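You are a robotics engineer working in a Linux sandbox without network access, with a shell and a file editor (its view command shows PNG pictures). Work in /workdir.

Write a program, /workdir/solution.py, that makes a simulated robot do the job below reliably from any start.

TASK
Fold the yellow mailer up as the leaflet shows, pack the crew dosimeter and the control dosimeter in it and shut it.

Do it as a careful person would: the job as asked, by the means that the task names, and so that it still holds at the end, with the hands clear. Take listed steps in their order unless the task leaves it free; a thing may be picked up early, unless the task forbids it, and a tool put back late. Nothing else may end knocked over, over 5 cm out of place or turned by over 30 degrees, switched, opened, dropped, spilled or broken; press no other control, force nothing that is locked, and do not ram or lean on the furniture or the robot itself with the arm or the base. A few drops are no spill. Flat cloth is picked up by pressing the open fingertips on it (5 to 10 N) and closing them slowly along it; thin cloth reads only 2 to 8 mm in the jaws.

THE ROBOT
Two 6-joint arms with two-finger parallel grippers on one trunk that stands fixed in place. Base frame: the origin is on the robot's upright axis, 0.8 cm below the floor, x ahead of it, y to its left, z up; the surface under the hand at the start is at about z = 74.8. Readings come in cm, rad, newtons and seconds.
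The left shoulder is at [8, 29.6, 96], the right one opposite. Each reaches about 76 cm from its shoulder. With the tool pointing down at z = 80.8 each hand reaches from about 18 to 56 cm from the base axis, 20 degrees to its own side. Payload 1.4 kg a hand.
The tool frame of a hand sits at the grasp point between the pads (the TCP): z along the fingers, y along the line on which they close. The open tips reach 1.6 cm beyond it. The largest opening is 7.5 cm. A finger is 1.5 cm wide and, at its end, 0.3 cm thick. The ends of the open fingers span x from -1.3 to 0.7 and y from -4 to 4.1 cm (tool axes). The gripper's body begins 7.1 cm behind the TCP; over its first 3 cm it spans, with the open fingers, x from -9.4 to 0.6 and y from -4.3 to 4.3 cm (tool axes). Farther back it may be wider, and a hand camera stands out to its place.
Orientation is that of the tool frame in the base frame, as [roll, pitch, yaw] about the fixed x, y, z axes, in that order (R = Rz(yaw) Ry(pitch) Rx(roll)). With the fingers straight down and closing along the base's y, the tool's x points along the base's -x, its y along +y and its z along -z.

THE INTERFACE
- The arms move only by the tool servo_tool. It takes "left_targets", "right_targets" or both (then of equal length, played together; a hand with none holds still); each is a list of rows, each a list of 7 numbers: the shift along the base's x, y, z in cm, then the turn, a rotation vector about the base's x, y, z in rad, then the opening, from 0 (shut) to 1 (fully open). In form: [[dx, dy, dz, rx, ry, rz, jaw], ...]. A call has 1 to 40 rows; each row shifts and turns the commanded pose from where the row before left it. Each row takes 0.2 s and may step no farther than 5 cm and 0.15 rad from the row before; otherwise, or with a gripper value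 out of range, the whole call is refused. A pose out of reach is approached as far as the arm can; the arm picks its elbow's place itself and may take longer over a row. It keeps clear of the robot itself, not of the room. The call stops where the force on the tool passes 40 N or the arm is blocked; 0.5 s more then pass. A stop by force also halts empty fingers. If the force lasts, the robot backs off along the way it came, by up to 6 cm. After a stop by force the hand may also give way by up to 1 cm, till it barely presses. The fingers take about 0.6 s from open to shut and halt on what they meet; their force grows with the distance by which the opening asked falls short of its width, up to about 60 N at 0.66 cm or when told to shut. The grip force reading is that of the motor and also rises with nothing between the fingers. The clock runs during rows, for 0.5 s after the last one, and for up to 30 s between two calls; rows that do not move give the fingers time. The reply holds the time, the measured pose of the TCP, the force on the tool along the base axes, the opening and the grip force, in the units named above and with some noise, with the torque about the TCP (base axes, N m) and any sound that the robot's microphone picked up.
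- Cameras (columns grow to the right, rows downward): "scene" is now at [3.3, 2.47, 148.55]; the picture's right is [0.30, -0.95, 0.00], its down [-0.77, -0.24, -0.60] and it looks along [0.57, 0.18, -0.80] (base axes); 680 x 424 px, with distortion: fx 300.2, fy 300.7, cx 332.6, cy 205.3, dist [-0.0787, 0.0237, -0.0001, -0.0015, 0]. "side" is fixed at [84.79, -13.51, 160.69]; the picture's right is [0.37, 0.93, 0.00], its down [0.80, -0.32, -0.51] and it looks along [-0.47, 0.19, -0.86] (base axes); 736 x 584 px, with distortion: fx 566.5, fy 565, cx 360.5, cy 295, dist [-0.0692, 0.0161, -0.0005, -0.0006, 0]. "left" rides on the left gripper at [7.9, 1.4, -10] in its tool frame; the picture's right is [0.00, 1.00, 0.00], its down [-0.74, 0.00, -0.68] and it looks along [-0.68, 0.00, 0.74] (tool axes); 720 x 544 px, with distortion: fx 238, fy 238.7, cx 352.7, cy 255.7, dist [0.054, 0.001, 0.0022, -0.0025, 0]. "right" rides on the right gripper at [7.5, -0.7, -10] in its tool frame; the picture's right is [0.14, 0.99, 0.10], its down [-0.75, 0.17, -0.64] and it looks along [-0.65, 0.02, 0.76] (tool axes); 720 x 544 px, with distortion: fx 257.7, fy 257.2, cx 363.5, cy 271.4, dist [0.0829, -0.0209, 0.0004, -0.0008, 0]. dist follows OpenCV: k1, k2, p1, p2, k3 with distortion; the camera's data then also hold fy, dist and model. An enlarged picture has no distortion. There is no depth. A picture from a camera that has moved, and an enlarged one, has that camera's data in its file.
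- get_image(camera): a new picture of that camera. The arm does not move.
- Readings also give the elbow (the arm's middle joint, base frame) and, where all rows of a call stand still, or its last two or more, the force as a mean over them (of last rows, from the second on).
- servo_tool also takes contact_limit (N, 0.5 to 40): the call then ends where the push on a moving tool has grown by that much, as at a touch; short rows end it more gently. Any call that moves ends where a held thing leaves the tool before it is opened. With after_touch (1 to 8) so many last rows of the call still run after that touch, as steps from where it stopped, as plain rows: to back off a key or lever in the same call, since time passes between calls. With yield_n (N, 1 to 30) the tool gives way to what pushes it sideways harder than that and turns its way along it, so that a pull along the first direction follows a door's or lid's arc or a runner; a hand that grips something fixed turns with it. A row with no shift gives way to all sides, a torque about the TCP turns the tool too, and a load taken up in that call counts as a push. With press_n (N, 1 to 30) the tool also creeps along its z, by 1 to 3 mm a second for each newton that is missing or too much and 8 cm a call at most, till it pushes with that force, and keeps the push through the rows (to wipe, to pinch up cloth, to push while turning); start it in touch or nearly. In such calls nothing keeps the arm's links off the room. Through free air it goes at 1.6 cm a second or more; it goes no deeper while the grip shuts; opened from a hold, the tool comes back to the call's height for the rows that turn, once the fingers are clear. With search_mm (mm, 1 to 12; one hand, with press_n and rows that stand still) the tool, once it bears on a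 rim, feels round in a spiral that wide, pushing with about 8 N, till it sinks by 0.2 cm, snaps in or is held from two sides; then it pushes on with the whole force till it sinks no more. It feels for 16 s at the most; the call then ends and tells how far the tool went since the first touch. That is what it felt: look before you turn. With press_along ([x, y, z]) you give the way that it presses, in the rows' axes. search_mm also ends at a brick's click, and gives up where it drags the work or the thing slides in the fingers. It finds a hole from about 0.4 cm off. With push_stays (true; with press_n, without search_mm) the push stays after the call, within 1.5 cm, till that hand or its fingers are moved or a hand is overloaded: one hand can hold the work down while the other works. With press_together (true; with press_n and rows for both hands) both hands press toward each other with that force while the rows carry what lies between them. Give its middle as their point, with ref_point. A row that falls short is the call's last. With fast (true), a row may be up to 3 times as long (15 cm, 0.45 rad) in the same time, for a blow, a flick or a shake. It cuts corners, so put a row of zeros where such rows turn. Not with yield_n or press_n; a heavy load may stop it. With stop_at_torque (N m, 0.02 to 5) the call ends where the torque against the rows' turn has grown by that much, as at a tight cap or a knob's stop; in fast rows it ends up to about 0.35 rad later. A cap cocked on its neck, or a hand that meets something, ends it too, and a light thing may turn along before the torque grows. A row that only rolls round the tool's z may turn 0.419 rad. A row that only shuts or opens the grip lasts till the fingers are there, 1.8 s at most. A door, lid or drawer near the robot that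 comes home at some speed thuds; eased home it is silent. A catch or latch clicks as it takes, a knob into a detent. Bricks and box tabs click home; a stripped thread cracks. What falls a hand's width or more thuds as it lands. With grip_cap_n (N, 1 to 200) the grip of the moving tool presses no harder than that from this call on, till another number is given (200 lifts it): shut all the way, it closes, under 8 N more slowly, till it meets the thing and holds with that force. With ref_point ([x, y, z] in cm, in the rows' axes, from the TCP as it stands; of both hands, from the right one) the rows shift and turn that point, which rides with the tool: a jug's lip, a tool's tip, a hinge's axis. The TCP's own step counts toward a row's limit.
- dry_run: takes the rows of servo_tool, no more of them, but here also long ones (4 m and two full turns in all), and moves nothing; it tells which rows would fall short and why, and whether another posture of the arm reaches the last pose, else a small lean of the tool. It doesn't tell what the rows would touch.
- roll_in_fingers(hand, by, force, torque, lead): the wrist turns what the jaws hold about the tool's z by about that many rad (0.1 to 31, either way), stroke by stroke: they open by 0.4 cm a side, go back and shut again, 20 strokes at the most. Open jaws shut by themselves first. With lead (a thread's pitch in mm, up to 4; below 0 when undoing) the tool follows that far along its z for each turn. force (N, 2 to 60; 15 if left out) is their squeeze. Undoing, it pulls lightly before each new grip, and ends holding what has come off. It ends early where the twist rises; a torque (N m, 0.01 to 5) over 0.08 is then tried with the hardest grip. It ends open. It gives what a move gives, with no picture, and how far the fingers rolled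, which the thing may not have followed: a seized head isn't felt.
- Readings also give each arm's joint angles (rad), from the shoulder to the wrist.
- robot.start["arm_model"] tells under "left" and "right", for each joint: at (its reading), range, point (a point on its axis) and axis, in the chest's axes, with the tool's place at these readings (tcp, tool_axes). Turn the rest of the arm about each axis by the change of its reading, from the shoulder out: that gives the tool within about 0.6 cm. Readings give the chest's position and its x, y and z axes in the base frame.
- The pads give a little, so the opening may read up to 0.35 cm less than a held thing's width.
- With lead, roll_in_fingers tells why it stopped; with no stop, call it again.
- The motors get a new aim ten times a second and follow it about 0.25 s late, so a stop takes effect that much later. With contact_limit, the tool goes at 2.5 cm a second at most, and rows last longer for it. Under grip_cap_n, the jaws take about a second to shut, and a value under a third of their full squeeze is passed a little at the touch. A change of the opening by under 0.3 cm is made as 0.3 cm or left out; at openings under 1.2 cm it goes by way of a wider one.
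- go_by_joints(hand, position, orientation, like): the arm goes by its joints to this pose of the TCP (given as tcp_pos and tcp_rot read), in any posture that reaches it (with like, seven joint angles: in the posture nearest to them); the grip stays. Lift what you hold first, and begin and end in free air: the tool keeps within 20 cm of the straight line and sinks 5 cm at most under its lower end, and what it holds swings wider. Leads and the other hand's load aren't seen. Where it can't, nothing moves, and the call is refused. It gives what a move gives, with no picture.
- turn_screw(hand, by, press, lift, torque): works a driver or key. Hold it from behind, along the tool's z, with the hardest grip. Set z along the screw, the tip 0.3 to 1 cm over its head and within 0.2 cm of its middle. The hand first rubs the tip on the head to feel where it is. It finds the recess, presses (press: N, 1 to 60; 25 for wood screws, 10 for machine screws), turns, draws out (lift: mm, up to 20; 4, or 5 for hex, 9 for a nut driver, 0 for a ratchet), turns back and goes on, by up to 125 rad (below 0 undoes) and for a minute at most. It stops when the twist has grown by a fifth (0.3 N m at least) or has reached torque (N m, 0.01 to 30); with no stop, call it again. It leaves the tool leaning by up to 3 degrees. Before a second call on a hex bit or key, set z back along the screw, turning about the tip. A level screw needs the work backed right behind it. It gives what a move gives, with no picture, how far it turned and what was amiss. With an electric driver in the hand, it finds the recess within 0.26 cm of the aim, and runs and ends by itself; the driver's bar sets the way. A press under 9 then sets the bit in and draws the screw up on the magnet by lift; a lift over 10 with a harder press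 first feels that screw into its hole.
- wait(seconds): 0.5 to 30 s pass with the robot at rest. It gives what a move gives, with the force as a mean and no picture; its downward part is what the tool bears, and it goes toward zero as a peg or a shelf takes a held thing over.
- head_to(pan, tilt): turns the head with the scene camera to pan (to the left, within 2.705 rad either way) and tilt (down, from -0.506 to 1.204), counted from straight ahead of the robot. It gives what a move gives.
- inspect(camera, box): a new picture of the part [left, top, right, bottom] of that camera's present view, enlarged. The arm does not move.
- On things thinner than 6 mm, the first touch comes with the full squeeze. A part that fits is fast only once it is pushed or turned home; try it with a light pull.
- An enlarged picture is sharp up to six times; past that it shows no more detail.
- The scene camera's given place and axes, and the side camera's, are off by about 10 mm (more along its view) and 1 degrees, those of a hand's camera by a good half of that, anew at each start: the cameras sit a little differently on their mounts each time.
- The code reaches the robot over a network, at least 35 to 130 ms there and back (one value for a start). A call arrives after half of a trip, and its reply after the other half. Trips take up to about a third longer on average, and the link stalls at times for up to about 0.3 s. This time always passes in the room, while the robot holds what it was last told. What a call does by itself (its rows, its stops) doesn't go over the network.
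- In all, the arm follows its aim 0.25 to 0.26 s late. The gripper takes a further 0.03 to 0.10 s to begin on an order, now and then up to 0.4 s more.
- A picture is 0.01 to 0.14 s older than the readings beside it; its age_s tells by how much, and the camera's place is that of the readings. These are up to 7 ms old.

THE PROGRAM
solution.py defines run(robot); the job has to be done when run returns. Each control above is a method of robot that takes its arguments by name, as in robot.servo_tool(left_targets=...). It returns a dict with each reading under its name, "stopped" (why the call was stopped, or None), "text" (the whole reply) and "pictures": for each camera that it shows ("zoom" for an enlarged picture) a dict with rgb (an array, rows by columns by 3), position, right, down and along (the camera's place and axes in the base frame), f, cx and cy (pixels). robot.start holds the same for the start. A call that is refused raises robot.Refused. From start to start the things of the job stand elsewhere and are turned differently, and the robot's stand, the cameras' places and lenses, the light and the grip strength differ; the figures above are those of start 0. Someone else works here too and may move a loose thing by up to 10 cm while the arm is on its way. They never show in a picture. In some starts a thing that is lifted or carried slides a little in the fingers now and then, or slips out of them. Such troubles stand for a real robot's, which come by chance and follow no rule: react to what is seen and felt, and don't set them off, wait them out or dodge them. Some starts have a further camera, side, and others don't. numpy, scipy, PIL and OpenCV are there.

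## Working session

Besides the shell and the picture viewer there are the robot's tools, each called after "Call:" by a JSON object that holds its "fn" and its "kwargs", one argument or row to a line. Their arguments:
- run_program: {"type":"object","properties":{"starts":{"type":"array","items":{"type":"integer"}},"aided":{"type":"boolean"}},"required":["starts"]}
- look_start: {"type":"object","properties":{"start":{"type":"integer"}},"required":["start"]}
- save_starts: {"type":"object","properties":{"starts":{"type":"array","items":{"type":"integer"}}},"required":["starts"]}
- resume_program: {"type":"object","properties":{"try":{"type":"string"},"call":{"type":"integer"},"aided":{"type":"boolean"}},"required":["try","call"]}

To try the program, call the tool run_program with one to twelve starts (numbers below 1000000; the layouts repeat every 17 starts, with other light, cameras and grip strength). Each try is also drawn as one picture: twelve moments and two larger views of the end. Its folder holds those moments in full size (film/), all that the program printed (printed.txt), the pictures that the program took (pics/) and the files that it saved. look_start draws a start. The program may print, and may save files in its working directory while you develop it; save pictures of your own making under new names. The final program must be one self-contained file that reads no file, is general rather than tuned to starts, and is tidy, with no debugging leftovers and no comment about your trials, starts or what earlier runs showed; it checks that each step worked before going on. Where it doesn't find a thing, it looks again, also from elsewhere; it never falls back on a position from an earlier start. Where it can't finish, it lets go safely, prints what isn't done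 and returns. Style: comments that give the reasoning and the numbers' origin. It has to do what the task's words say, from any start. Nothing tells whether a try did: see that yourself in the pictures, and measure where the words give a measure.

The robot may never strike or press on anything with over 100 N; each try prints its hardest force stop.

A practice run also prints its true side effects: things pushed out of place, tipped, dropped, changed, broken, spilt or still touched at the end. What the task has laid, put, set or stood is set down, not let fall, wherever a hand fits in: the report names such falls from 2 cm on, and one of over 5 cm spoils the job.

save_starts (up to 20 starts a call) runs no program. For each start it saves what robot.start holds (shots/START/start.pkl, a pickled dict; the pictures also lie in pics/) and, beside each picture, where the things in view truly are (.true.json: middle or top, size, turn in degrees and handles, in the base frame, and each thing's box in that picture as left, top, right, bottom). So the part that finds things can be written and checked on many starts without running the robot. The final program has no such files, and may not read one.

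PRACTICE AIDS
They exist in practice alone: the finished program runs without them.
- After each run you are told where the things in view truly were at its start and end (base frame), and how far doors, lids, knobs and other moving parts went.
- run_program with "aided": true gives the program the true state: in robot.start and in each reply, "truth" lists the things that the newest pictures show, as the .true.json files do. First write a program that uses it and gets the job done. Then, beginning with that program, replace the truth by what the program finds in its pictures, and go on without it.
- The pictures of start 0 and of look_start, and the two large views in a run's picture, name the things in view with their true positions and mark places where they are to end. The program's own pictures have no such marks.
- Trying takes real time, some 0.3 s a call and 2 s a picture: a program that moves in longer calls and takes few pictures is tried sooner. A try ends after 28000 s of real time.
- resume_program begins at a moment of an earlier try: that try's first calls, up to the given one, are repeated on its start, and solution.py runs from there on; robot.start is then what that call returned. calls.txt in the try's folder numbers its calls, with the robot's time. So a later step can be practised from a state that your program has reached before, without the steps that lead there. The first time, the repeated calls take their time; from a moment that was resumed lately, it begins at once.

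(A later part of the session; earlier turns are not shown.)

```bash
cd /workdir/dev && cat core.py see.py
```

```text
"""Folds the yellow mailer, packs both dosimeters in it and shuts it.

Lengths are in cm, forces in N and angles in degrees, except the joints' (rad).
A hand, and the mailer's end that it works on, is named by a sign s: +1 right, -1 left.
"""
from collections import namedtuple
from itertools import product

import cv2
import numpy as np
from scipy.optimize import least_squares
from scipy.spatial.transform import Rotation

X, Y, Z = np.eye(3)
SIDES = (-1, 1)
HAND = {-1: 'left', 1: 'right'}


class Failed(Exception):
    """A step did not work."""


def unit(v):
    return np.asarray(v, float) / np.linalg.norm(v)


def sind(a):
    return np.sin(np.radians(a))


def cosd(a):
    return np.cos(np.radians(a))


def wrap(a):
    return (a + 180) % 360 - 180


def turn(rotvec):
    return cv2.Rodrigues(np.asarray(rotvec, float))[0]


def rotvec(R):
    return Rotation.from_matrix(R).as_rotvec()


def rot(axis, degrees):
    return turn(unit(axis) * np.radians(degrees))


# ---------------------------------------------------------------- the arms

# Links and joint ranges are those of robot.start['arm_model'].
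UPPER, FORE, KINK, WRIST, ASIDE, TOOL = 26.4, 25.22, 0.240, 7.39, 4.4, 16.63
RANGE = np.array([[-2.583, 3.019], [-1.536, 2.059], [0.035, 3.054],
                  [-1.536, 1.536], [0.035, 3.107], [-2.059, 2.059]])
STIFFNESS = np.array([80, 80, 80, 10, 10, 10.])  # N m for each rad that a joint lags its command
TIP = 1.6  # from the TCP to the fingertips

# Where the TCP is to be, how wide the jaws are, and with what force the fingertips push there.
Aim = namedtuple('Aim', 'pos rot gap push', defaults=(0., np.zeros(3)))


def moved(aim, shift):
    return aim._replace(pos=aim.pos + shift)


def shoulder(s):
    return np.array([6., -30. * s, 96.])


def joints_for(s, pos, R):
    """The joint angles for a pose of the TCP, or None where it is too far."""
    x, _, z = R.T
    wrist = pos - ASIDE * x - TOOL * z - shoulder(s)
    out = unit(wrist * [1, 1, 0])
    across = np.cross(Z, out)
    link = unit(z - across * (z @ across))
    r, h = (wrist - WRIST * link) @ out - 2, (wrist - WRIST * link)[2]
    span = np.hypot(r, h)
    if not 3 < span < UPPER + FORE:
        return None
    upper = np.arctan2(h, r) + np.arccos((UPPER ** 2 + span ** 2 - FORE ** 2) / (2 * UPPER * span))
    fore = np.arctan2(h - UPPER * np.sin(upper), r - UPPER * np.cos(upper))
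    bend = (fore - np.arctan2(link[2], link @ out) - KINK + np.pi) % (2 * np.pi) - np.pi
    x0 = np.cross(across, link)
    return np.array([s * np.arctan2(out[1], out[0]), np.pi / 2 - upper, upper - fore + KINK, bend,
                     np.pi / 2 - s * np.arcsin(z @ across), s * np.arctan2(np.cross(x0, x) @ z, x0 @ x)])


def arm_at(s, q):
    """The TCP's pose, the Jacobian and the joints' places for these joint angles."""
    out = np.array([np.cos(q[0]), s * np.sin(q[0]), 0])
    across = np.cross(Z, out)
    slopes = np.pi / 2 - np.cumsum([q[1], q[2] - KINK, q[3] + KINK])
    upper, fore, link = (np.cos(a) * out + np.sin(a) * Z for a in slopes)
    places = np.cumsum([shoulder(s), 2 * out, UPPER * upper, FORE * fore, WRIST * link, 0 * Z], axis=0)
    x0 = np.cross(across, link)
    z = np.sin(q[4]) * link + s * np.cos(q[4]) * across
    x = np.cos(q[5]) * x0 + s * np.sin(q[5]) * np.cross(z, x0)
    pos = places[-1] + ASIDE * x + TOOL * z
    axes = np.array([s * Z, across, across, across, s * x0, s * z])
    return pos, np.c_[x, np.cross(z, x), z], np.r_[np.cross(axes, pos - places).T, axes.T], places


def leeway(s, aim):
    """How far (rad) the joint nearest to its end is from it; below 0 out of reach."""
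    q = joints_for(s, aim.pos, aim.rot)
    return -1 if q is None else min(np.minimum(q - RANGE[:, 0], RANGE[:, 1] - q).min(), q[2] - KINK)


def sag(q):
    """Elbow and wrist bend past their motors, by up to 0.9 and 0.7 degrees, as the weight beyond reaches out."""
    return np.radians([0, 0, 0.9 * np.sin(q[1] + q[2] - KINK), 0.7 * np.sin(q[1] + q[2] + q[3]), 0, 0])


class Rig:
    """The two arms, moved and read in true poses: the joints' offsets are taken out both ways."""

    def __init__(self, robot):
        self.robot, self.reply = robot, robot.start
        self.offsets = {s: np.zeros(6) for s in SIDES}
        self.sent = {s: self.reading(s) for s in SIDES}
        self.aim = {s: self.pose(s) for s in SIDES}

    def reading(self, s):
        R = Rotation.from_euler('xyz', self.reply[HAND[s] + '_tcp_rot']).as_matrix()
        gap = float(np.clip(self.reply[HAND[s] + '_finger_gap'], 0, 7.5))
        return Aim(np.array(self.reply[HAND[s] + '_tcp_pos'], float), R, gap)

    def joints(self, s):
        q = joints_for(s, *self.reading(s)[:2])
        if q is None:
            raise Failed(f'the {HAND[s]} arm is at the end of its reach')
        return q + self.offsets[s] + sag(q)

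    def pose(self, s):
        return Aim(*arm_at(s, self.joints(s))[:2], self.reading(s).gap)

    def tip(self, s):
        pose = self.pose(s)
        return pose.pos + TIP * pose.rot[:, 2]

    def force(self, s):
        return np.array(self.reply[HAND[s] + '_contact_force'], float)

    def command(self, s, aim):
        """The joints are springs, so a push is asked for by commanding each past its place by torque / stiffness."""
        q = joints_for(s, aim.pos, aim.rot)
        if q is None:
            raise Failed(f'a place is out of the {HAND[s]} hand\'s reach')
        torque = arm_at(s, q)[2].T @ np.r_[aim.push, np.cross(TIP * aim.rot[:, 2], aim.push)] / 100
        return Aim(*arm_at(s, q - self.offsets[s] - sag(q) + torque / STIFFNESS)[:2], aim.gap)

    def move(self, paths, speed=12, hold=0., **options):
        """Takes each hand through its aims, the hands in step, at speed cm/s; then stays for hold seconds."""
        paths = {s: [path] if isinstance(path, Aim) else path for s, path in paths.items()}
        track = {s: [self.sent[s]] for s in paths}
        for i in range(max(map(len, paths.values()))):
            legs = {s: (track[s][-1], self.command(s, path[min(i, len(path) - 1)])) for s, path in paths.items()}
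            turns = {s: rotvec(b.rot @ a.rot.T) for s, (a, b) in legs.items()}
            n = 1 + int(max(max(np.linalg.norm(b.pos - a.pos) / (0.2 * speed), np.linalg.norm(turns[s]) / 0.13,
                                abs(b.gap - a.gap) / 2.3) for s, (a, b) in legs.items()))
            for s, (a, b) in legs.items():
                track[s] += [Aim(a.pos + t * (b.pos - a.pos), turn(t * turns[s]) @ a.rot, a.gap + t * (b.gap - a.gap))
                             for t in np.arange(1, n + 1) / n]
        for poses in track.values():
            poses += poses[-1:] * round(hold / 0.2)
        for first in range(0, len(poses) - 1, 40):
            parts = {s: poses[first:first + 41] for s, poses in track.items()}
            rows = {HAND[s] + '_targets': [np.r_[b.pos - a.pos, rotvec(b.rot @ a.rot.T), np.clip(b.gap / 7.5, 0, 1)].tolist()
                                           for a, b in zip(part, part[1:])] for s, part in parts.items()}
            self.reply = self.robot.servo_tool(**rows, **options)
            self.sent.update({s: part[-1] for s, part in parts.items()})
            stopped = self.reply['stopped']
            if stopped or 'out of reach' in self.reply['text']:
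                # The robot then counts further rows from where the hands really are.
                for s in SIDES if stopped else paths:
                    self.sent[s] = self.reading(s)._replace(gap=self.sent[s].gap)
                    self.aim[s] = self.pose(s)._replace(gap=self.sent[s].gap)
                raise Failed(f'a move fell short ({stopped or "out of reach"})')
        self.aim.update({s: path[-1] for s, path in paths.items()})

    def wait(self, seconds):
        self.reply = self.robot.wait(seconds=seconds)

# ---------------------------------------------------------------- the mailer's shape

def blank(L, W, H):
    """The flat blank of a mailer L long, W deep and H high, in the proportions that its pictures show.

    x runs to the mailer's right and y toward its lid, from the middle of its floor. Each panel
    has the panel that it hangs on, a point on that crease, the way out from there, and its outline.
    """
    def both(half):
        return half + [(-x, y) for x, y in half[::-1]]

    a, b, c = L / 2, W / 2, L / 2 - 0.82
    lid, tuck = b + H, b + H + W - 0.2
    end, ear = tuck + H - 0.55, 0.46 * W
    corner = [(a - 3.47 + 2.2 * cosd(t), end - 2.2 + 2.2 * sind(t)) for t in (0, 22, 45, 68, 90)]
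    notch = [(1.1 * sind(t), -lid + 1.1 * cosd(t)) for t in (18, 54, 90)]
    panels = {'floor': (None, (0, 0), (0, 1), both([(a, -b), (a, b)])),
              'front': ('floor', (0, -b), (0, -1), both(notch + [(a - .22, -lid), (a - .22, -b)])),
              'back': ('floor', (0, b), (0, 1), both([(a - .22, b), (a - .22, lid)])),
              'lid': ('back', (0, lid), (0, 1), both([(c, lid), (c, tuck)])),
              'tuck': ('lid', (0, tuck), (0, 1), both([(a - 1.27, tuck)] + corner))}
    ears = [(0, .25), (ear - .4, .25), (ear, .65), (ear, .65 * H), (.55 * ear, H - .35), (0, H - .2)]
    wing = [(0, .15), (.325, .06 * W), (.53, .125 * W), (.735, .235 * W), (1, .44 * W), (1, W - 2.3), (0, W - .65)]
    for s in SIDES:
        for name, parent, x0, outline in (
                ('front ear', 'front', a - .22, [(x, -b - y) for x, y in ears]),
                ('back ear', 'back', a - .22, [(x, b + y) for x, y in ears]),
                ('wing', 'lid', c, [(x * (H - .85), lid + y) for x, y in wing]),
                ('outer', 'floor', a, [(0, -b), (H, -b), (H, b), (0, b)]),
                ('top', ('outer', s), a + H, [(0, .2 - b), (.52, .2 - b), (.52, b - .2), (0, b - .2)]),
                ('inner', ('top', s), a + H + .52, [(0, .25 - b), (H - .1, .58 - b), (H - .1, b - .58), (0, b - .25)])):
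            panels[name, s] = (parent, (s * x0, 0), (s, 0), [(s * (x0 + x), y) for x, y in outline])
    return panels


def corners(state):
    """Each panel's corners in the base frame. The state holds the sizes L, W, H, the floor's place x, y, z, its
    yaw, its tilt about the back crease, and under each panel's name the angle by which that one is folded."""
    R = rot(Z, state['yaw'])
    tilted = R @ rot(X, -state.get('tilt', 0))
    frames = {None: (tilted, [state[k] for k in 'xyz'] + (R - tilted)[:, 1] * state['W'] / 2)}
    result = {}
    for name, (parent, crease, way, outline) in blank(state['L'], state['W'], state['H']).items():
        R0, t0 = frames[parent]
        R = R0 @ rot((way[1], -way[0], 0), state[name]) if name in state else R0
        frames[name] = R, t0 + (R0 - R)[:, :2] @ crease
        result[name] = np.array(outline) @ R[:, :2].T + frames[name][1]
    return result


# ---------------------------------------------------------------- seeing

class View:
    """A picture with its camera. The rows of axes are the picture's right, its down and the way that it looks."""

    def __init__(self, picture):
        self.rgb = np.asarray(picture['rgb'], np.uint8)
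        self.pos = np.array(picture['position'], float)
        self.axes = Rotation.from_matrix([picture[k] for k in ('right', 'down', 'along')]).as_matrix()
        self.focal = np.array([picture['f'], picture.get('fy', picture['f'])])
        self.centre = np.array([picture['cx'], picture['cy']])
        self.dist = np.array(picture.get('dist', np.zeros(5)), float)
        self.size = np.array(self.rgb.shape[1::-1])
        self.hidden = np.zeros(self.rgb.shape[:2], np.uint8)
        self.doubt = (1.5, 1.5)  # cm and degrees by which the camera may be off
        # The share of red and green that blue lacks: the same on lit and on shaded card.
        red, green, blue = np.moveaxis(cv2.GaussianBlur(self.rgb.astype('f4'), (0, 0), 0.8), 2, 0)
        self.yellow = (np.minimum(red, green) - blue) / (np.minimum(red, green) + 15)

    def shifted(self, shift):
        return self.pos + shift[:3], self.axes @ turn(np.radians(shift[3:])).T

    def project(self, points, shift=np.zeros(6)):
        """Pixels of points, and whether each is near enough to the axis (within 66 degrees) for the lens's model."""
        pos, axes = self.shifted(shift)
        x, y, z = axes @ (np.atleast_2d(points) - pos).T
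        depth = np.maximum(z, 0.45 * np.hypot(x, y) + 1e-6)
        x, y = x / depth, y / depth
        k1, k2, p1, p2, k3 = self.dist
        r2 = x * x + y * y
        gain = 1 + r2 * (k1 + r2 * (k2 + r2 * k3)) + 2 * (p1 * y + p2 * x)
        return self.centre + self.focal * np.c_[x * gain + p2 * r2, y * gain + p1 * r2], z >= depth

    def sample(self, image, pixels, mode=cv2.INTER_LINEAR):
        pixels = np.clip(pixels, -9, 9999).astype('f4').reshape(len(pixels), -1, 2)
        return cv2.remap(image, pixels[..., 0], pixels[..., 1], mode).squeeze()

    def hide(self, shapes):
        """Marks what these convex shapes (the robot's parts) may cover."""
        for points in shapes:
            pixels, seen = self.project(points)
            if seen.sum() > 2:
                cv2.fillConvexPoly(self.hidden, cv2.convexHull(pixels[seen].astype('i4')), 1)
        self.hidden = cv2.dilate(self.hidden, np.ones((9, 9)))

    def rim(self, panels):
        """Points on the card's outline against the background, as weights on its corners, with their pixels,
        their outward normals in the picture and their panels' names."""
        points = np.vstack(list(panels.values()))
        cover, found, first = np.zeros_like(self.hidden), [], 0
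        for name, ring in panels.items():
            counts = 1 + (np.linalg.norm(np.roll(ring, -1, 0) - ring, axis=1) / 0.45).astype(int)
            edge = np.repeat(np.arange(len(ring)), counts)
            share = np.concatenate([(np.arange(n) + .5) / n for n in counts])[:, None]
            start, end = np.eye(len(points))[first + edge], np.eye(len(points))[first + (edge + 1) % len(ring)]
            weights = start + share * (end - start)
            pixels, seen = self.project(weights @ points)
            along = self.project((weights + 1e-3 * (end - start)) @ points)[0] - pixels
            cv2.fillPoly(cover, [np.round(self.project((weights - .5 / counts[edge, None] * (end - start)) @ points)[0]).astype('i4')], 1)
            normals = along[:, ::-1] * [-1, 1] / (np.linalg.norm(along, axis=1)[:, None] + 1e-12)
            found.append((weights[seen], pixels[seen], normals[seen], np.full(seen.sum(), len(found))))
            first += len(ring)
        weights, pixels, normals, owners = (np.concatenate(part) for part in zip(*found))
        if len(pixels) < 2:
            return weights[:0], pixels[:0], normals[:0], owners[:0]
        near = self.sample(cover, pixels[:, None] + normals[:, None] * np.c_[[-5, -2.5, 2.5, 5]], cv2.INTER_NEAREST).astype(int)
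        side = (near @ [1, 1, -1, -1] / 2).astype(int)
        keep = ((side != 0) & (self.sample(self.hidden, pixels, cv2.INTER_NEAREST) == 0)
                & (np.minimum(pixels, self.size - pixels).min(1) > 6))
        return weights[keep], pixels[keep], (normals * side[:, None])[keep], owners[keep]

    def edges(self, pixels, normals, reach):
        """Where, within reach pixels along each normal, yellow ends; and whether it does so clearly."""
        steps = np.arange(-reach - 1.5, reach + 1.6, 0.5)
        probes = np.clip(pixels[:, None] + normals[:, None] * steps[:, None], 0, self.size - 1)
        profile = self.sample(self.yellow, probes).reshape(len(pixels), -1)
        drop, steps = profile[:, :-6] - profile[:, 6:], steps[3:-3]
        drop *= self.sample(self.hidden, probes[:, 3:-3], cv2.INTER_NEAREST).reshape(drop.shape) == 0
        best = (np.minimum(drop, 0.25 + 0.2 * drop) * (1 - 0.3 * abs(steps) / reach)).argmax(1)
        peak = drop[np.arange(len(drop)), best][:, None]
        weight = np.maximum(drop - 0.6 * peak, 1e-9) * (abs(steps - steps[best, None]) < 3)
        return pixels + normals * (weight @ steps / weight.sum(1))[:, None], peak[:, 0] > 0.13

    def overlap(self, state):
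        """How many more yellow pixels than others the mailer's silhouette covers."""
        cover = np.zeros_like(self.hidden)
        for ring in corners(state).values():
            cv2.fillPoly(cover, [np.round(self.project(ring)[0]).astype('i4')], 1)
        card = np.percentile(self.yellow, 96)
        return np.sign(self.yellow[cover > self.hidden] - 0.65 * card).sum()

    def support(self, state, within=1.5):
        """For each panel: on how many of its outline's points the picture agrees, and how many are in view."""
        panels = corners(state)
        _, pixels, normals, owners = self.rim(panels)
        hits = np.zeros(0, bool)
        if len(pixels):
            found, clear = self.edges(pixels, normals, within + 2)
            hits = clear & (np.linalg.norm(found - pixels, axis=1) < within)
        return {name: np.array([hits[owners == i].sum(), (owners == i).sum()]) for i, name in enumerate(panels)}


def fit(views, state, doubts, reaches):
    """Draws the model's outline onto the card's edges in the views, searching less far each round.

    doubts names the entries of the state that may change, and by about how much.
    The cameras give way too, as far as their own doubt allows. Returns the new state and the cameras' shifts.
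    """
    names = list(doubts)
    sigma = np.concatenate([list(doubts.values())] + [np.repeat(view.doubt, 3) for view in views])
    cameras = [(view.pos, view.axes) for view in views]

    def unpack(x):
        x = x * sigma
        return {**state, **{k: state.get(k, 0) + d for k, d in zip(names, x)}}, x[len(names):].reshape(-1, 6)

    def misses(points, shifts):
        return np.concatenate([np.zeros(0)] + [((views[i].project(weights @ points, shifts[i])[0] - found) * normals).sum(1)
                                               for i, weights, found, normals in matches])

    x = np.zeros(len(sigma))
    for reach in reaches:
        now, shifts = unpack(x)
        panels, matches = corners(now), []
        for i, view in enumerate(views):
            view.pos, view.axes = view.shifted(shifts[i])
            weights, pixels, normals, _ = view.rim(panels)
            if len(pixels):
                found, clear = view.edges(pixels, normals, reach)
                matches.append((i, weights[clear], found[clear], normals[clear]))
            view.pos, view.axes = cameras[i]
        for _ in range(3):
            points = np.vstack(list(corners(unpack(x)[0]).values()))
            miss, slopes = misses(points, unpack(x)[1]), []
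            for k, step in enumerate(1e-3 * np.eye(len(x))):
                now, shifts = unpack(x + step)
                slopes.append(1e3 * (misses(np.vstack(list(corners(now).values())) if k < len(names) else points, shifts) - miss))
            # Edges far from the model count less and less: they belong to something else.
            slopes, weight = np.array(slopes), 0.25 / (max(0.7, reach / 4) ** 2 + miss ** 2)
            x -= np.linalg.solve(slopes * weight @ slopes.T + np.eye(len(x)), slopes @ (weight * miss) + x)
    return unpack(x)


BEAM = 17  # the robot's own shoulder beam ends here, a hand above the table
THICK = 1.8  # a dosimeter's height
Brick = namedtuple('Brick', 'foot yaw length width')
CELL = 0.4
PLAN = np.dstack(np.meshgrid(np.arange(0, 96, CELL), np.arange(-72, 72, CELL), indexing='ij'))  # x, y of a map of the table


def from_above(view, image, z):
    """An image of the view, drawn on the map as if all in it lay at the height z."""
    points = np.c_[PLAN.reshape(-1, 2), np.full(PLAN.size // 2, z)]
    return view.sample(image, view.project(points)[0].reshape(PLAN.shape))


def drawn(rings):
    """The cells of the map that these polygons cover."""
    cover = np.zeros(PLAN.shape[:2], np.uint8)
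    for ring in rings:
        cv2.fillPoly(cover, [np.round((np.array(ring)[:, :2] - PLAN[0, 0])[:, ::-1] / CELL).astype('i4')], 1)
    return cover


def depth_in(region):
    """How far each cell lies inside a region of the map."""
    return CELL * cv2.distanceTransform(region.astype(np.uint8), cv2.DIST_L2, 5)


def find_mailer(view, state, doubts):
    """Slides and turns the mailer's silhouette over the map till it covers most yellow and least else."""
    yellow = from_above(view, view.yellow, state['z'])
    card = np.sort(yellow.ravel())[-int(200 / CELL ** 2)]  # however it is folded, more card than this shows
    votes = np.clip((yellow / card - 0.7) * 6, -1, 1).astype('f4')
    guesses = []
    for yaw in range(-180, 180, 6):
        shadows = [view.pos + (ring - view.pos) * (state['z'] - view.pos[2]) / (ring[:, 2:] - view.pos[2])
                   for ring in corners({**state, 'x': 40, 'y': 0, 'yaw': yaw}).values()]
        stencil = drawn(shadows)[20:180, 100:260].astype('f4')  # 32 cm each way from that place
        stencil -= 0.7 * cv2.GaussianBlur(stencil, (0, 0), 5) * (stencil == 0)
        score = cv2.filter2D(votes, -1, stencil, borderType=cv2.BORDER_CONSTANT)
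        x, y = PLAN[np.unravel_index(score.argmax(), score.shape)]
        guesses.append((score.max(), {**state, 'x': x, 'y': y, 'yaw': yaw}))
    peaks = [g for g, a, b in zip(guesses, guesses[1:] + guesses, guesses[-1:] + guesses) if g[0] >= max(a[0], b[0])]
    fits = [fit([view], guess, dict(doubts, x=3, y=3, yaw=6), (10, 8, 5, 3, 2))[0]
            for _, guess in sorted(peaks, key=lambda g: -g[0])[:4]]
    return max(fits, key=lambda found: sum(view.support(found).values())[0])


def find_table(view, state):
    """The table on the map: the even surface that borders on the blank, out to its edges and to the leaflet."""
    shade = np.log(cv2.GaussianBlur(view.rgb.astype('f4'), (0, 0), 1.2) + 10)
    slope = from_above(view, np.hypot(*np.gradient(shade, axis=(0, 1))).max(2), state['z'])
    shade, cover = from_above(view, shade, state['z']), drawn(corners(state).values())
    free = (cover == 0) & (PLAN[..., 0] > BEAM + 3) & (shade[..., 0] > 0)
    border = free & (cv2.dilate(cover, np.ones((19, 19))) > 0)
    even = free & (slope < max(0.018, 2.5 * np.percentile(slope[border], 25)))
    labels = cv2.connectedComponents(cv2.erode(even.astype(np.uint8), np.ones((5, 5))), connectivity=4)[1]
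    names, counts = np.unique(labels[border & (labels > 0)], return_counts=True)
    if not len(names):
        raise Failed('the table is not seen')
    usual = np.median(shade[labels == names[counts.argmax()]], axis=0)
    alike = [k for k in names if abs(np.median(shade[labels == k], axis=0) - usual).max() < 0.3]
    bare = cv2.dilate(np.isin(labels, alike).astype(np.uint8), np.ones((9, 9)))
    # The table goes on under the blank and the dosimeters, but not where the blank overhangs it.
    hull = cv2.fillConvexPoly(np.zeros_like(bare), cv2.convexHull(cv2.findNonZero(bare)), 1)
    return hull & cv2.morphologyEx(bare | cover, cv2.MORPH_CLOSE, np.ones((45, 45)))


def find_dosimeter(view, name, table, z, card_hue):
    """The orange (crew) or the blue (control) dosimeter, lying at the height z; None if it is not in the view."""
    red, green, blue = np.moveaxis(cv2.GaussianBlur(view.rgb.astype('f4'), (0, 0), 0.7) + 8, 2, 0)
    if name == 'crew':  # in any light its green / red is about 0.7 of the card's
        colour = np.minimum(0.85 - green / red / card_hue, 0.6 - blue / red)
    else:
        colour = np.minimum(0.62 - red / blue, 0.85 - green / blue)
    found = []
    for ring in cv2.findContours((colour > 0).astype(np.uint8), cv2.RETR_EXTERNAL, cv2.CHAIN_APPROX_NONE)[0]:
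        rays = np.c_[cv2.undistortPoints((ring - view.centre) / view.focal, np.eye(3), view.dist)[:, 0], np.ones(len(ring))] @ view.axes
        if len(ring) < 30 or rays[:, 2].max() > -0.2:
            continue
        # A brick's plan is what its outline has in common when cast on the planes of its foot and of its top.
        area, plan = cv2.intersectConvexConvex(*(cv2.convexHull((view.pos + rays * (h - view.pos[2]) / rays[:, 2:])[:, :2].astype('f4'))
                                                 for h in (z + 0.2, z + THICK - 0.2)))
        if area < 15:
            continue
        middle, (a, b), yaw = cv2.minAreaRect(plan)
        inside = cv2.drawContours(np.zeros(colour.shape, np.uint8), [ring], 0, 1, -1) > 0
        if 6 < max(a, b) < 11 and 2.2 < min(a, b) < 6.6 and area > 0.7 * a * b and (drawn([plan[:, 0]]) & table).any():
            found.append((np.percentile(colour[inside], 70), Brick(np.array([*middle, z]), yaw + 90 * (b > a), max(a, b), min(a, b))))
    strength, brick = max(found, key=lambda f: f[0], default=(0, None))
    return brick if strength > 0.07 else None
```

```bash
cd /workdir/dev && cat eyes.py job0.py
```

```text
def hand_shapes(s, q, gap):
    """Convex lumps of points that hold an arm's fingers, palm, motor, camera and links."""
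    pos, R, _, places = arm_at(s, q)
    lumps = [[(x, side * (gap / 2 + y), z) for x, z, thick in ((.7, 1.7, .3), (-.6, 1.7, .3), (.7, -1, .8), (.7, -6, 2.7), (-9, -6, 2.7))
              for y in (0, thick)] for side in SIDES]
    lumps += [list(product((-10, -5, .8), (-5, 0, 5), (-5.5, -9))), list(product((-8.5, -1), (-3, 3), (-9, -20))),
              list(product((-2, 10.5), (-2, 2), (-10, -13.5)))]
    cube = np.array(list(product((-4, 4), repeat=3)))
    return [pos + np.array(lump) @ R.T for lump in lumps] + [np.r_[a + cube, b + cube] for a, b in zip(places[1:4], places[2:])]


def relative(state, pos, axes):
    """A camera's place and axes in the mailer's frame."""
    R = rot(Z, state['yaw'])
    return R.T @ (pos - [state[k] for k in 'xyz']), axes @ R


class Eyes:
    """Takes pictures whose cameras' places are corrected, and learns these corrections and the joints' offsets."""

    def __init__(self, rig):
        self.rig, self.robot = rig, rig.robot
        self.mounts = {s: np.zeros(6) for s in SIDES}
        self.head, self.whole = np.zeros(6), None
        self.trusted = False

    def finish(self, view, own=None):
        for s in SIDES:
            view.hide(hand_shapes(s, self.rig.joints(s), self.rig.reading(s).gap)[:3 if s == own else None])
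        return view

    def scene(self, point=None, radius=0):
        """The head camera's whole picture, or an enlarged one of what lies within radius of a point."""
        if point is None:
            picture = self.whole = self.robot.get_image(camera='scene')['pictures']['scene']
        else:
            whole = View(self.whole)
            middle = np.clip(whole.project(point, self.head)[0][0], 0, whole.size)
            half = radius * whole.focal / np.linalg.norm(point - whole.pos)
            box = np.r_[np.maximum(middle - half, 0), np.minimum(middle + half, whole.size)]
            picture = self.robot.inspect(camera='scene', box=box.astype(int).tolist())['pictures']['zoom']
        view = View(picture)
        view.pos, view.axes = view.shifted(self.head)
        if self.trusted:
            view.doubt = (0.1, 0.05)
        return self.finish(view)

    def hand(self, s):
        view, read = View(self.robot.get_image(camera=HAND[s])['pictures'][HAND[s]]), self.rig.reading(s)
        view.arm = s, self.rig.joints(s) - self.rig.offsets[s], read.rot.T @ (view.pos - read.pos), view.axes @ read.rot
        view.pos, view.axes = self.camera(view.arm, self.rig.offsets[s], self.mounts[s])
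        view.doubt = (0.2, 0.4) if self.trusted else (2, 3)
        return self.finish(view, s)

    @staticmethod
    def camera(arm, offsets, mount):
        s, q, place, axes = arm
        pos, R = arm_at(s, q + offsets)[:2]
        return pos + R @ (place + mount[:3]), axes @ (R @ turn(np.radians(mount[3:]))).T

    @staticmethod
    def resect(view, state):
        """Where the camera truly stood, in the frame of the flat blank that it shows; None if that is not clear."""
        start, tries = (view.pos, view.axes), []
        for nod in (0, 0), (5, 0), (-5, 0), (0, 5), (0, -5), (7, 7), (7, -7), (-7, 7), (-7, -7):
            view.pos, view.axes = view.shifted(np.r_[0, 0, 0, nod @ view.axes[:2]])
            for reaches in (30, 22, 14), (8, 4, 2):
                view.pos, view.axes = view.shifted(fit([view], state, {}, reaches)[1][0])
            hits, seen = sum(view.support(state).values())
            tries.append((hits, seen, view.pos, view.axes))
            view.pos, view.axes = start
            if hits > max(60, 0.75 * seen):
                break
        hits, seen, pos, axes = max(tries, key=lambda t: t[0])
        return relative(state, pos, axes) if hits > max(60, 0.55 * seen) else None

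    def calibrate(self, state, scene, sightings):
        """Finds the joints' offsets, the cameras' mounts, and the blank's true place and scale, that together explain
        where the cameras stood over the blank. scene and sightings pair views with their resections."""
        # What to expect of each unknown: the blank's x, y, z, yaw and scale, then each arm's offsets and mount.
        sigma = np.r_[3, 3, 2, 3, 0.03, np.tile(np.r_[np.radians([1, 1.5, 1.5, 2, 1.5, 1]), [0.6] * 6], 2)]

        def unpack(x):
            x = x * sigma
            R = rot(Z, state['yaw'] + x[3])
            return x, dict(zip(SIDES, x[5:].reshape(2, 2, 6))), lambda pos, axes: (
                x[:3] + [state[k] for k in 'xyz'] + (1 + x[4]) * R @ pos, axes @ R.T)

        def head(placed):
            pos, axes = placed(*scene[1])
            return np.r_[pos - scene[0].pos, np.degrees(rotvec(axes.T @ scene[0].axes))]

        def misses(x):
            _, arms, placed = unpack(x)
            rows = [x, head(placed) / 1.5]
            for view, resection in sightings:
                (pos, axes), (true_pos, true_axes) = self.camera(view.arm, *arms[view.arm[0]]), placed(*resection)
                # Compared 15 cm ahead of the lens, where the fingertips are; the joints' play leaves 0.17 cm and 0.3 degrees.
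                rows += [(pos + 15 * axes[2] - true_pos - 15 * true_axes[2]) / 0.17, np.degrees(rotvec(axes.T @ true_axes)) / 0.3]
            return np.concatenate(rows)

        x, arms, placed = unpack(least_squares(misses, np.zeros(len(sigma)), loss='soft_l1', f_scale=2.5, xtol=1e-4).x)
        for s in SIDES:
            self.rig.offsets[s], self.mounts[s] = arms[s]
        self.head = head(placed)
        return {**{k: state[k] + d for k, d in zip(('x', 'y', 'z', 'yaw'), x)}, **{k: state[k] * (1 + x[4]) for k in 'LWH'}}


# ---------------------------------------------------------------- the job

class Frame:
    """Places (u, v, z) from a point on the table: u toward the side s, v away from the robot, z up."""

    def __init__(self, x, y, z, yaw=-90):
        self.origin, self.axes = np.array([x, y, z], float), rot(Z, yaw)

    def point(self, s, place):
        return self.origin + self.axes @ (np.array([s, 1, 1]) * place)

    def place(self, s, point):
        return (point - self.origin) @ self.axes * [s, 1, 1]

    def swung(self, pivot, degrees):
        """This frame with its z tipped toward the robot, about a crease that runs along u through the pivot."""
        frame = Frame(*self.origin)
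        frame.axes = self.axes @ rot(X, degrees)
        frame.origin += (self.axes - frame.axes) @ pivot
        return frame

    def at(self, s, place, lean=0, pitch=0, spin=0, gap=0, finger=0, push=(0, 0, 0)):
        """The aim that has hand s's fingertips at a place; with finger +1 the inner one, with -1 the outer one.

        At no angles the fingers point down and close along u, the camera on the robot's side. lean tips the hand's
        body outward and pitch toward the robot; spin turns it about the fingers, at -90 with the camera outward.
        """
        R = self.axes @ rot(Y, s * lean) @ rot(X, pitch) @ np.c_[-Y, -X, -Z] @ rot(Z, s * spin)
        pos = self.point(s, place) - TIP * R[:, 2] - s * finger * gap / 2 * R[:, 1]
        return Aim(pos, R, gap, self.point(s, push) - self.origin)


def polar(u, v, r, angle, behind=0):
    """The place r out on a flap that is hinged at u and raised by that angle, or so far behind its outer face."""
    return np.array([u + r * cosd(angle) + behind * sind(angle), v, 0.1 + r * sind(angle) - behind * min(cosd(angle), 0)])


TABLE = 74.5  # a first guess at the table's height, from the robot's description
PLACE = dict(x=1.5, y=1.5, yaw=5)


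class Job:
    def __init__(self, robot):
        self.robot, self.rig = robot, Rig(robot)
        self.eyes = Eyes(self.rig)
        self.box = dict(L=17.2, W=11.9, H=5.2, z=TABLE)  # a mailer of middling size, till this one is measured

    @property
    def sizes(self):
        return self.box['L'], self.box['W'], self.box['H']

    def frame(self, turned=0):
        return Frame(self.box['x'], self.box['y'], self.box['z'] - 0.1, self.box['yaw'] + turned)

    def parked(self, s):
        return Frame(24, 0, 0).at(s, (48, 0, 94))

    def aside(self, s):
        return Frame(32, 0, self.box['z']).at(s, (36, 0, 14), 15)

    def eased(self, s):
        """The aim at which a hand that pushes stays where it is and pushes no more."""
        return self.rig.aim[s]._replace(pos=self.rig.pose(s).pos, push=0 * Z)

    def lifted(self, s, by):
        return [self.eased(s), moved(self.eased(s), by * Z)]

    def press(self, s, frame, place, force, lean, over=4):
        at = lambda z, push=0: frame.at(s, (*place, z), lean, push=-push * Z)
        self.rig.move({s: [at(over), at(1.3)]})
        self.rig.move({s: [at(0.4), at(0.4, force)]}, speed=4, hold=0.4)

    def look(self, doubts, expected={}, hands=(), scan={}):
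        """Measures the entries of the mailer's state that doubts names, starting from what is expected of them."""
        state = {**self.box, **expected}
        for wide in False, True:
            if wide:  # it is not where it should be
                state = find_mailer(self.eyes.scene(), state, doubts)
            points = np.vstack([*corners(state).values(), *corners({**state, **dict.fromkeys(scan, 0)}).values()])
            middle = (points.min(0) + points.max(0)) / 2
            self.views = [self.eyes.scene(middle, np.linalg.norm(points - middle, axis=1).max() + 4)]
            self.views += [self.eyes.hand(s) for s in hands]
            for name, angles in scan.items():
                state[name] = max(angles, key=lambda a: self.views[0].overlap({**state, name: a}) - abs(a - state[name]))
            found = fit(self.views, state, doubts, (24, 16, 10, 6, 3))[0]
            hits, seen = self.agreed = sum(self.views[0].support(found, 2.5).values())
            if hits > max(25, 0.55 * seen):
                self.box = found
                return found
        raise Failed('the mailer does not look as it should')

    def survey(self):
        """Finds the blank and the table, and uses the blank's outline to calibrate the arms and the cameras."""
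        rig, eyes = self.rig, self.eyes
        rig.move({s: self.parked(s) for s in SIDES}, speed=22)
        for pan in 0, 0.05, 0.3, -0.3:
            self.robot.head_to(pan=pan, tilt=1.05)
            rig.wait(0.5)
            whole, doubts = eyes.scene(), dict(PLACE, L=1.5, W=1, H=0.5)
            whole.doubt = (0.01, 0.01)
            box = find_mailer(whole, self.box, doubts)
            middle = corners(box)['back'].mean(0)
            zoom = eyes.scene(middle, 30)
            box, (shift,) = fit([zoom], box, doubts, (10, 6, 3, 2))

            def lies_there():
                view = eyes.scene(middle, 30)
                view.pos, view.axes = view.shifted(shift)
                hits, seen = sum(view.support(box).values())
                return hits > max(150, 0.7 * seen)

            if lies_there():
                sightings = [self.sight(s, box) for s in SIDES]
                if lies_there() and min(map(len, sightings)) >= 4:
                    break
        else:
            raise Failed('the flat mailer is not made out')
        self.box = eyes.calibrate(box, (zoom, relative(box, *zoom.shifted(shift))), sum(sightings, []))
        eyes.trusted = True
        whole = eyes.scene()
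        self.table = find_table(whole, self.box) & (abs(PLAN[..., 1] - middle[1]) < 56)
        red, green, _ = np.median(from_above(whole, whole.rgb, box['z'])[drawn(corners(self.box).values()) > 0], axis=0) + 8
        self.hue = green / red

    def sight(self, s, box):
        """Pictures of the blank from a hand's camera, in the postures that the work will use."""
        over, sightings = Frame(np.clip(box['x'], 36, 40), -s * np.clip(-s * box['y'], 0, 8), TABLE), []
        for place, angles in (((6, -2, 14), (0, 0, 0)), ((14, -4, 12), (45, 0, 0)), ((12, 0, 8), (36, 0, -90)),
                              ((4, 3, 14), (25, -12, -90)), ((4, 0, 10), (25, 35, -90)), ((-4, -4, 8), (0, 0, -45)),
                              ((5, 0, 7), (-20, 10, 0)), ((8, 0, 6), (0, 30, 0)), ((8, 0, 8), (48, 28, 30))):
            self.rig.move({s: over.at(s, place, *angles)}, speed=20, hold=0.4)
            view = self.eyes.hand(s)
            resection = self.eyes.resect(view, box)
            if resection:
                sightings.append((view, resection))
        self.rig.move({s: self.parked(s)}, speed=22, hold=0.4)
        return sightings

    # ------------------------------------------------------------ making room

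    def edge(self, *ys):
        """The x of the table's front edge, where it is farthest among these y."""
        return max(CELL * self.table[:, round((y - PLAN[0, 0, 1]) / CELL)].argmax() for y in ys)

    def leaflet(self, *ys):
        """The x at which the free table ends at the back, where it is nearest among these y."""
        return min(PLAN[-1, 0, 0] - CELL * self.table[::-1, round((y - PLAN[0, 0, 1]) / CELL)].argmax() for y in ys)

    def dosimeter(self, name, z=0):
        for _ in range(2):
            brick = find_dosimeter(self.eyes.scene(), name, self.table, self.box['z'] + z, self.hue)
            brick = brick and find_dosimeter(self.eyes.scene(brick.foot, 13), name, self.table, self.box['z'] + z, self.hue)
            if brick:
                return brick
            self.rig.move({s: self.parked(s) for s in SIDES}, speed=20, hold=0.4)
        raise Failed(f'the {name} dosimeter is not seen')

    def shove(self, brick, goal):
        """Slides a dosimeter over the table with a fingertip on its top, leaning the hand as far as the reach needs."""
        s = 1 if brick.foot[1] + goal[1] < 0 else -1
        way = np.array([*goal, brick.foot[2]]) - brick.foot

        def at(share, z, push=0 * Z):
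            foot = brick.foot + share * way
            back = shoulder(s) - foot
            frame = Frame(*foot, np.degrees(np.arctan2(s * back[1], s * back[0])))
            lean = np.interp(np.hypot(*back[:2]), (35, 70), (10, 58))
            return frame.at(s, (0, 0, THICK + z), lean)._replace(push=push)

        self.rig.move({s: [at(0, 7), at(0, 1.2)]}, speed=18)
        self.rig.move({s: [at(0, 0.2), at(0, 0.2, -4 * Z)] + [at(t, 0.2, 2 * unit(way) - 4 * Z) for t in np.linspace(0.1, 1, 6)]}, speed=7)
        self.rig.move({s: self.lifted(s, 6) + [self.parked(s)]}, speed=18, hold=0.2)

    def way(self, goal, share):
        """The flat blank's state at a share of its way to the goal (x, y, yaw), turning about its back crease."""
        turns = [self.box['yaw'] + t * wrap(goal[2] - self.box['yaw']) for t in (0, 1, share[1])]
        first, last, now = (rot(Z, yaw)[:2, 1] * self.box['W'] / 2 for yaw in turns)
        x, y = (1 - share[0]) * (first + [self.box['x'], self.box['y']]) + share[0] * (last + goal[:2]) - now
        return {**self.box, 'x': x, 'y': y, 'yaw': turns[2]}

    def make_room(self):
        """Chooses the side to which the lid is to point, and slides the dosimeters out of the way of card and hands."""
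        goals = {s: (max(35, self.edge(10 * s, -30 * s) + 5), 4 * s, 90 + 90 * s) for s in SIDES}
        s = self.lid_side = min(SIDES, key=lambda s: abs(wrap(goals[s][2] - self.box['yaw'])) + 15 * goals[s][0])
        self.lane = goals[s]
        # Later the floor is to lie on the table, with room for the hands between its back corners and the leaflet.
        lacks = lambda x, y: (max(0, self.edge(y - 8, y + 8) + self.box['W'] / 2 + 1 - x)
                              + max(0, x + self.box['W'] / 2 + 11 - self.leaflet(y - 22, y + 22)))
        self.home = min(product(range(37, 47), range(-6, 7)), key=lambda p: lacks(*p) + 0.3 * abs(p[0] - 39) + 0.15 * abs(p[1]))
        rings = [ring for t in np.linspace(0, 1, 12) for ring in corners(self.way(self.lane, (t, t))).values()]
        # Where the palms come down near the table: at the lid's end, and later at both side flaps.
        for x, left, right in (self.lane[0], 26 * s, -39 * s), (self.home[0], self.home[1] + 32, self.home[1] - 32):
            rings.append([(x - 5, left), (x + 10, left), (x + 10, right), (x - 5, right)])
        rings.append([self.home + 21 * np.array([cosd(a), sind(a)]) for a in range(0, 360, 15)])
        spare = np.minimum(depth_in(drawn(rings) == 0) - 5.5, depth_in(self.table) - 5)
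        near = np.hypot(PLAN[..., 0] - 6, abs(PLAN[..., 1]) - 30)
        spots = PLAN[(spare > 2) & (near > 26) & (near < 62)]
        for name in 'crew', 'control':
            for _ in range(3):
                brick = self.dosimeter(name)
                cell = tuple(np.round((brick.foot[:2] - PLAN[0, 0]) / CELL).astype(int))
                if depth_in(drawn(rings) == 0)[cell] > 5.5:
                    break
                self.shove(brick, spots[np.linalg.norm(spots - brick.foot[:2], axis=1).argmin()])

    def slide(self):
        """Drags the blank into its lane with a fingertip of each hand, turning it by at most 60 degrees a stroke."""
        rig, (L, W, H) = self.rig, self.sizes
        spots = np.array([(x, y, 0) for x in range(-18, 19, 2) for y in range(-10, 26, 2)
                          if abs(x) < L / 2 - 2.5 and 2.5 - W / 2 - H < y < 1.5 * W + H - 1 or abs(y) < W / 2 - 2 and abs(x) < L / 2 + H])
        box = self.look(PLACE)
        for _ in range(6):
            miss = abs(wrap(self.lane[2] - box['yaw']))
            if miss < 6 and np.hypot(box['x'] - self.lane[0], box['y'] - self.lane[1]) < 1.7:
                return
            states = [self.way(self.lane, (t, t / np.ceil(miss / 60 + 0.01))) for t in np.linspace(0, 1, 7)]
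            paths = np.array([spots @ rot(Z, state['yaw']).T + [state[k] for k in 'xyz'] for state in states])
            # The best pair of spots stays on the table and within reach, with room between the hands.
            front = max(33, self.edge(-15, 15) + 2)
            left, right = (np.minimum(paths[..., 0] - front, 47 - np.linalg.norm((paths - shoulder(s))[..., :2], axis=2)).min(0) for s in SIDES)
            score = np.minimum(np.minimum.outer(left, right), 0.7 * ((paths[:, :, None, 1] - paths[:, None, :, 1]).min(0) - 14))
            tips = dict(zip(SIDES, (paths[:, i] for i in np.unravel_index(score.argmax(), score.shape))))
            at = lambda s, i, z, push=0 * Z: Frame(*tips[s][i]).at(s, z * Z, 10, 10)._replace(push=push)
            rig.move({s: [at(s, 0, 7), at(s, 0, 1.2)] for s in SIDES}, speed=20)
            # 5 N down on the card takes 2 N to drag.
            rig.move({s: [at(s, 0, 0.2), at(s, 0, 0.2, -5 * Z)] + [at(s, i, 0.2, 2 * unit(tips[s][i] - tips[s][i - 1]) - 5 * Z) for i in range(1, 7)]
                      for s in SIDES}, speed=7)
            rig.move({s: self.lifted(s, 5) + [self.aside(s)] for s in SIDES}, speed=18, hold=0.2)
            box = self.look(PLACE, states[-1])
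        raise Failed('the blank does not slide into place')

    # ------------------------------------------------------------ front and back wall
    # The blank lies with its lid toward hand s. Flat card gives no grip, and a fresh crease is too stiff to start
    # by a short flap's edge. So the long lid end is started first, and then levers the front wall off the table.

    def start_lid(self):
        """Pins the back wall and pushes a fingertip up along the tuck flap's edge, till that stays off the table."""
        rig, (L, W, H), s = self.rig, self.sizes, self.lid_side
        edge = lambda a: polar(W / 2 + H, 0, W - 0.2, a) + polar(0, 0, H - 0.55, 1.4 * a) - 0.2 * Z
        self.press(-s, self.frame(90 * s), (-W / 2 - 1.5, 0), 12, 25)
        for lean in -5, -9, -2, -12, -7, -4, -10, -6:
            frame = self.frame(90 * s)
            at = lambda shift, push=0 * Z, a=0: frame.at(s, edge(a) + shift, lean - 1.05 * a, push=push)
            rig.move({s: [at(1.2 * X + 4 * Z), at(1.2 * X + 1.2 * Z)]}, speed=15)
            rig.move({s: [at(1.2 * X, -3 * Z), at(-0.8 * X, (-3, 0, -3)), at(-0.8 * X, (-5, 0, -2.5))]}, speed=4)
            touch = frame.place(s, rig.tip(s)) - edge(0)
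            rig.move({s: [at(touch, 1.5 * Z - (4 + (a == 0)) * np.array([cosd(a), 0, sind(a)]), a) for a in range(0, 25, 3)]}, speed=8)
            rig.move({s: [at(touch + X + Z, a=24), self.aside(s)]}, hold=0.2)
            box = self.look(dict(PLACE, lid=5, tuck=5))
            if corners(box)['tuck'][:, 2].max() > box['z'] + 0.8:
                return
        raise Failed('the edge of the tuck flap does not come up')

    def raise_back(self):
        """Takes the tuck flap and pulls the back wall up by it, while the other hand pins the floor."""
        rig, (L, W, H), s = self.rig, self.sizes, self.lid_side
        frame, end = self.frame(90 * s), 2 * H + W - 0.75
        at = lambda r, a, lean, gap=0, push=0 * Z: frame.at(s, polar(W / 2, 0, end + r, a), lean, gap=gap, finger=-1, push=push)
        pull = lambda a, force=0: at(-3.2, a, np.clip(88 - a, 12, 58), push=force * np.array([cosd(a), 0, sind(a)]))
        rig.move({-s: self.lifted(-s, 2)})
        self.press(-s, frame, (0.5, 0), 14, 35, over=2)
        rig.move({s: [at(3, 8, 55, 3), at(2, 2.5, 55, 3)]})
        rig.move({s: [at(1.2, 0, 55, 3, -2.5 * Z), at(-1.6, 0, 55, 3, (-3, 0, -2))]}, speed=5)
        rig.move({s: [at(-2, 7, 58, 3), at(-2.4, 15, 60, 3), at(-3.2, 24, 60, 2)]}, speed=8)
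        self.pinch(s, [pull(25)], 30)
        rig.move({s: [pull(a, 3) for a in range(35, 96, 10)]}, hold=2)
        # The crease keeps some 40 degrees, so lowering the lid again tips the floor up like a seesaw.
        rig.move({s: [pull(a) for a in (90, 80, 70, 60)]})
        rig.move({-s: self.lifted(-s, 2) + [frame.at(-s, (W / 2 + H + 4, 3, 4), 45), self.aside(-s)]})
        rig.move({s: [pull(a) for a in (50, 40, 30, 20, 11)]}, speed=10, hold=0.4)
        self.look(dict(PLACE, tilt=10, back=10, lid=8, tuck=10), dict(tilt=28, back=38, lid=0, tuck=20))

    def pinch(self, s, path, force):
        self.rig.move({s: path}, speed=8, hold=1, grip_cap_n=force)

    def fold_walls(self):
        """Takes the front wall and folds both walls well past upright, as card springs back by nearly half."""
        rig, (L, W, H), s = self.rig, self.sizes, self.lid_side
        frame, tilt = self.frame(90 * s), self.box['tilt']

        def front(a, tilt=0, out=2.3, gap=0):
            place = polar(-W / 2, 3, W, tilt) + out * np.array([cosd(a), 0, sind(a)])
            return frame.at(-s, place, min(90 - a, 57), gap=gap, push=-2 * Z * (tilt == 0))

        def back(a, lean, force=2, r=H + 1.5):
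            return frame.at(s, polar(W / 2, 3, r, a, 0.3), lean, push=force * np.array([-sind(a), 0, cosd(a)]))

        rig.move({-s: [front(tilt, tilt, H + 4, 5), front(tilt, tilt, gap=5)]})
        self.pinch(-s, [front(tilt, tilt)], 30)
        free = rig.aim[s]._replace(gap=2)
        rig.move({s: [free, moved(free, 7 * frame.axes @ (s, 0, 0.4))]}, speed=8)
        over = [front(a) for a in range(80, 123, 7) if leeway(-s, front(a)) > 0.08]
        rig.move({-s: [front(tilt + 12, 0.7 * tilt), front(52, 0.4 * tilt), front(65, 3)] + over}, speed=8)
        rig.move({-s: front(98)}, speed=8)
        rig.move({s: [back(18, 62, 0, 2 * H + W - 4.5), back(32, 62, 0, H + 6.5), back(55, 62, 0, H + 3), back(75, 60, 1.5)]}, speed=8)
        # The front wall bows out of the lid's way. A crease that is held bent keeps more of its bend.
        rig.move({s: [back(90, 55), back(110, 45), back(130, 38)], -s: [front(a) for a in (90, 72, 60, 50, 40)]}, speed=7)
        rig.move({s: [back(145, 32), back(158, 30, 3)]}, speed=6)
        rig.wait(12)
        rig.move({s: [back(a, lean, 0) for a, lean in ((155, 32), (140, 36), (120, 42), (100, 50), (80, 50))]
                  + [frame.at(s, (W / 2 + 10, 0, 7), 45), self.aside(s)]}, speed=10)
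        rig.move({-s: [front(a) for a in (55, 75, 90)]}, speed=8, hold=0.2)
        self.look(dict(PLACE, front=5, back=8, lid=10, tuck=10), dict(tilt=0, front=88, back=85, lid=5, tuck=5))
```

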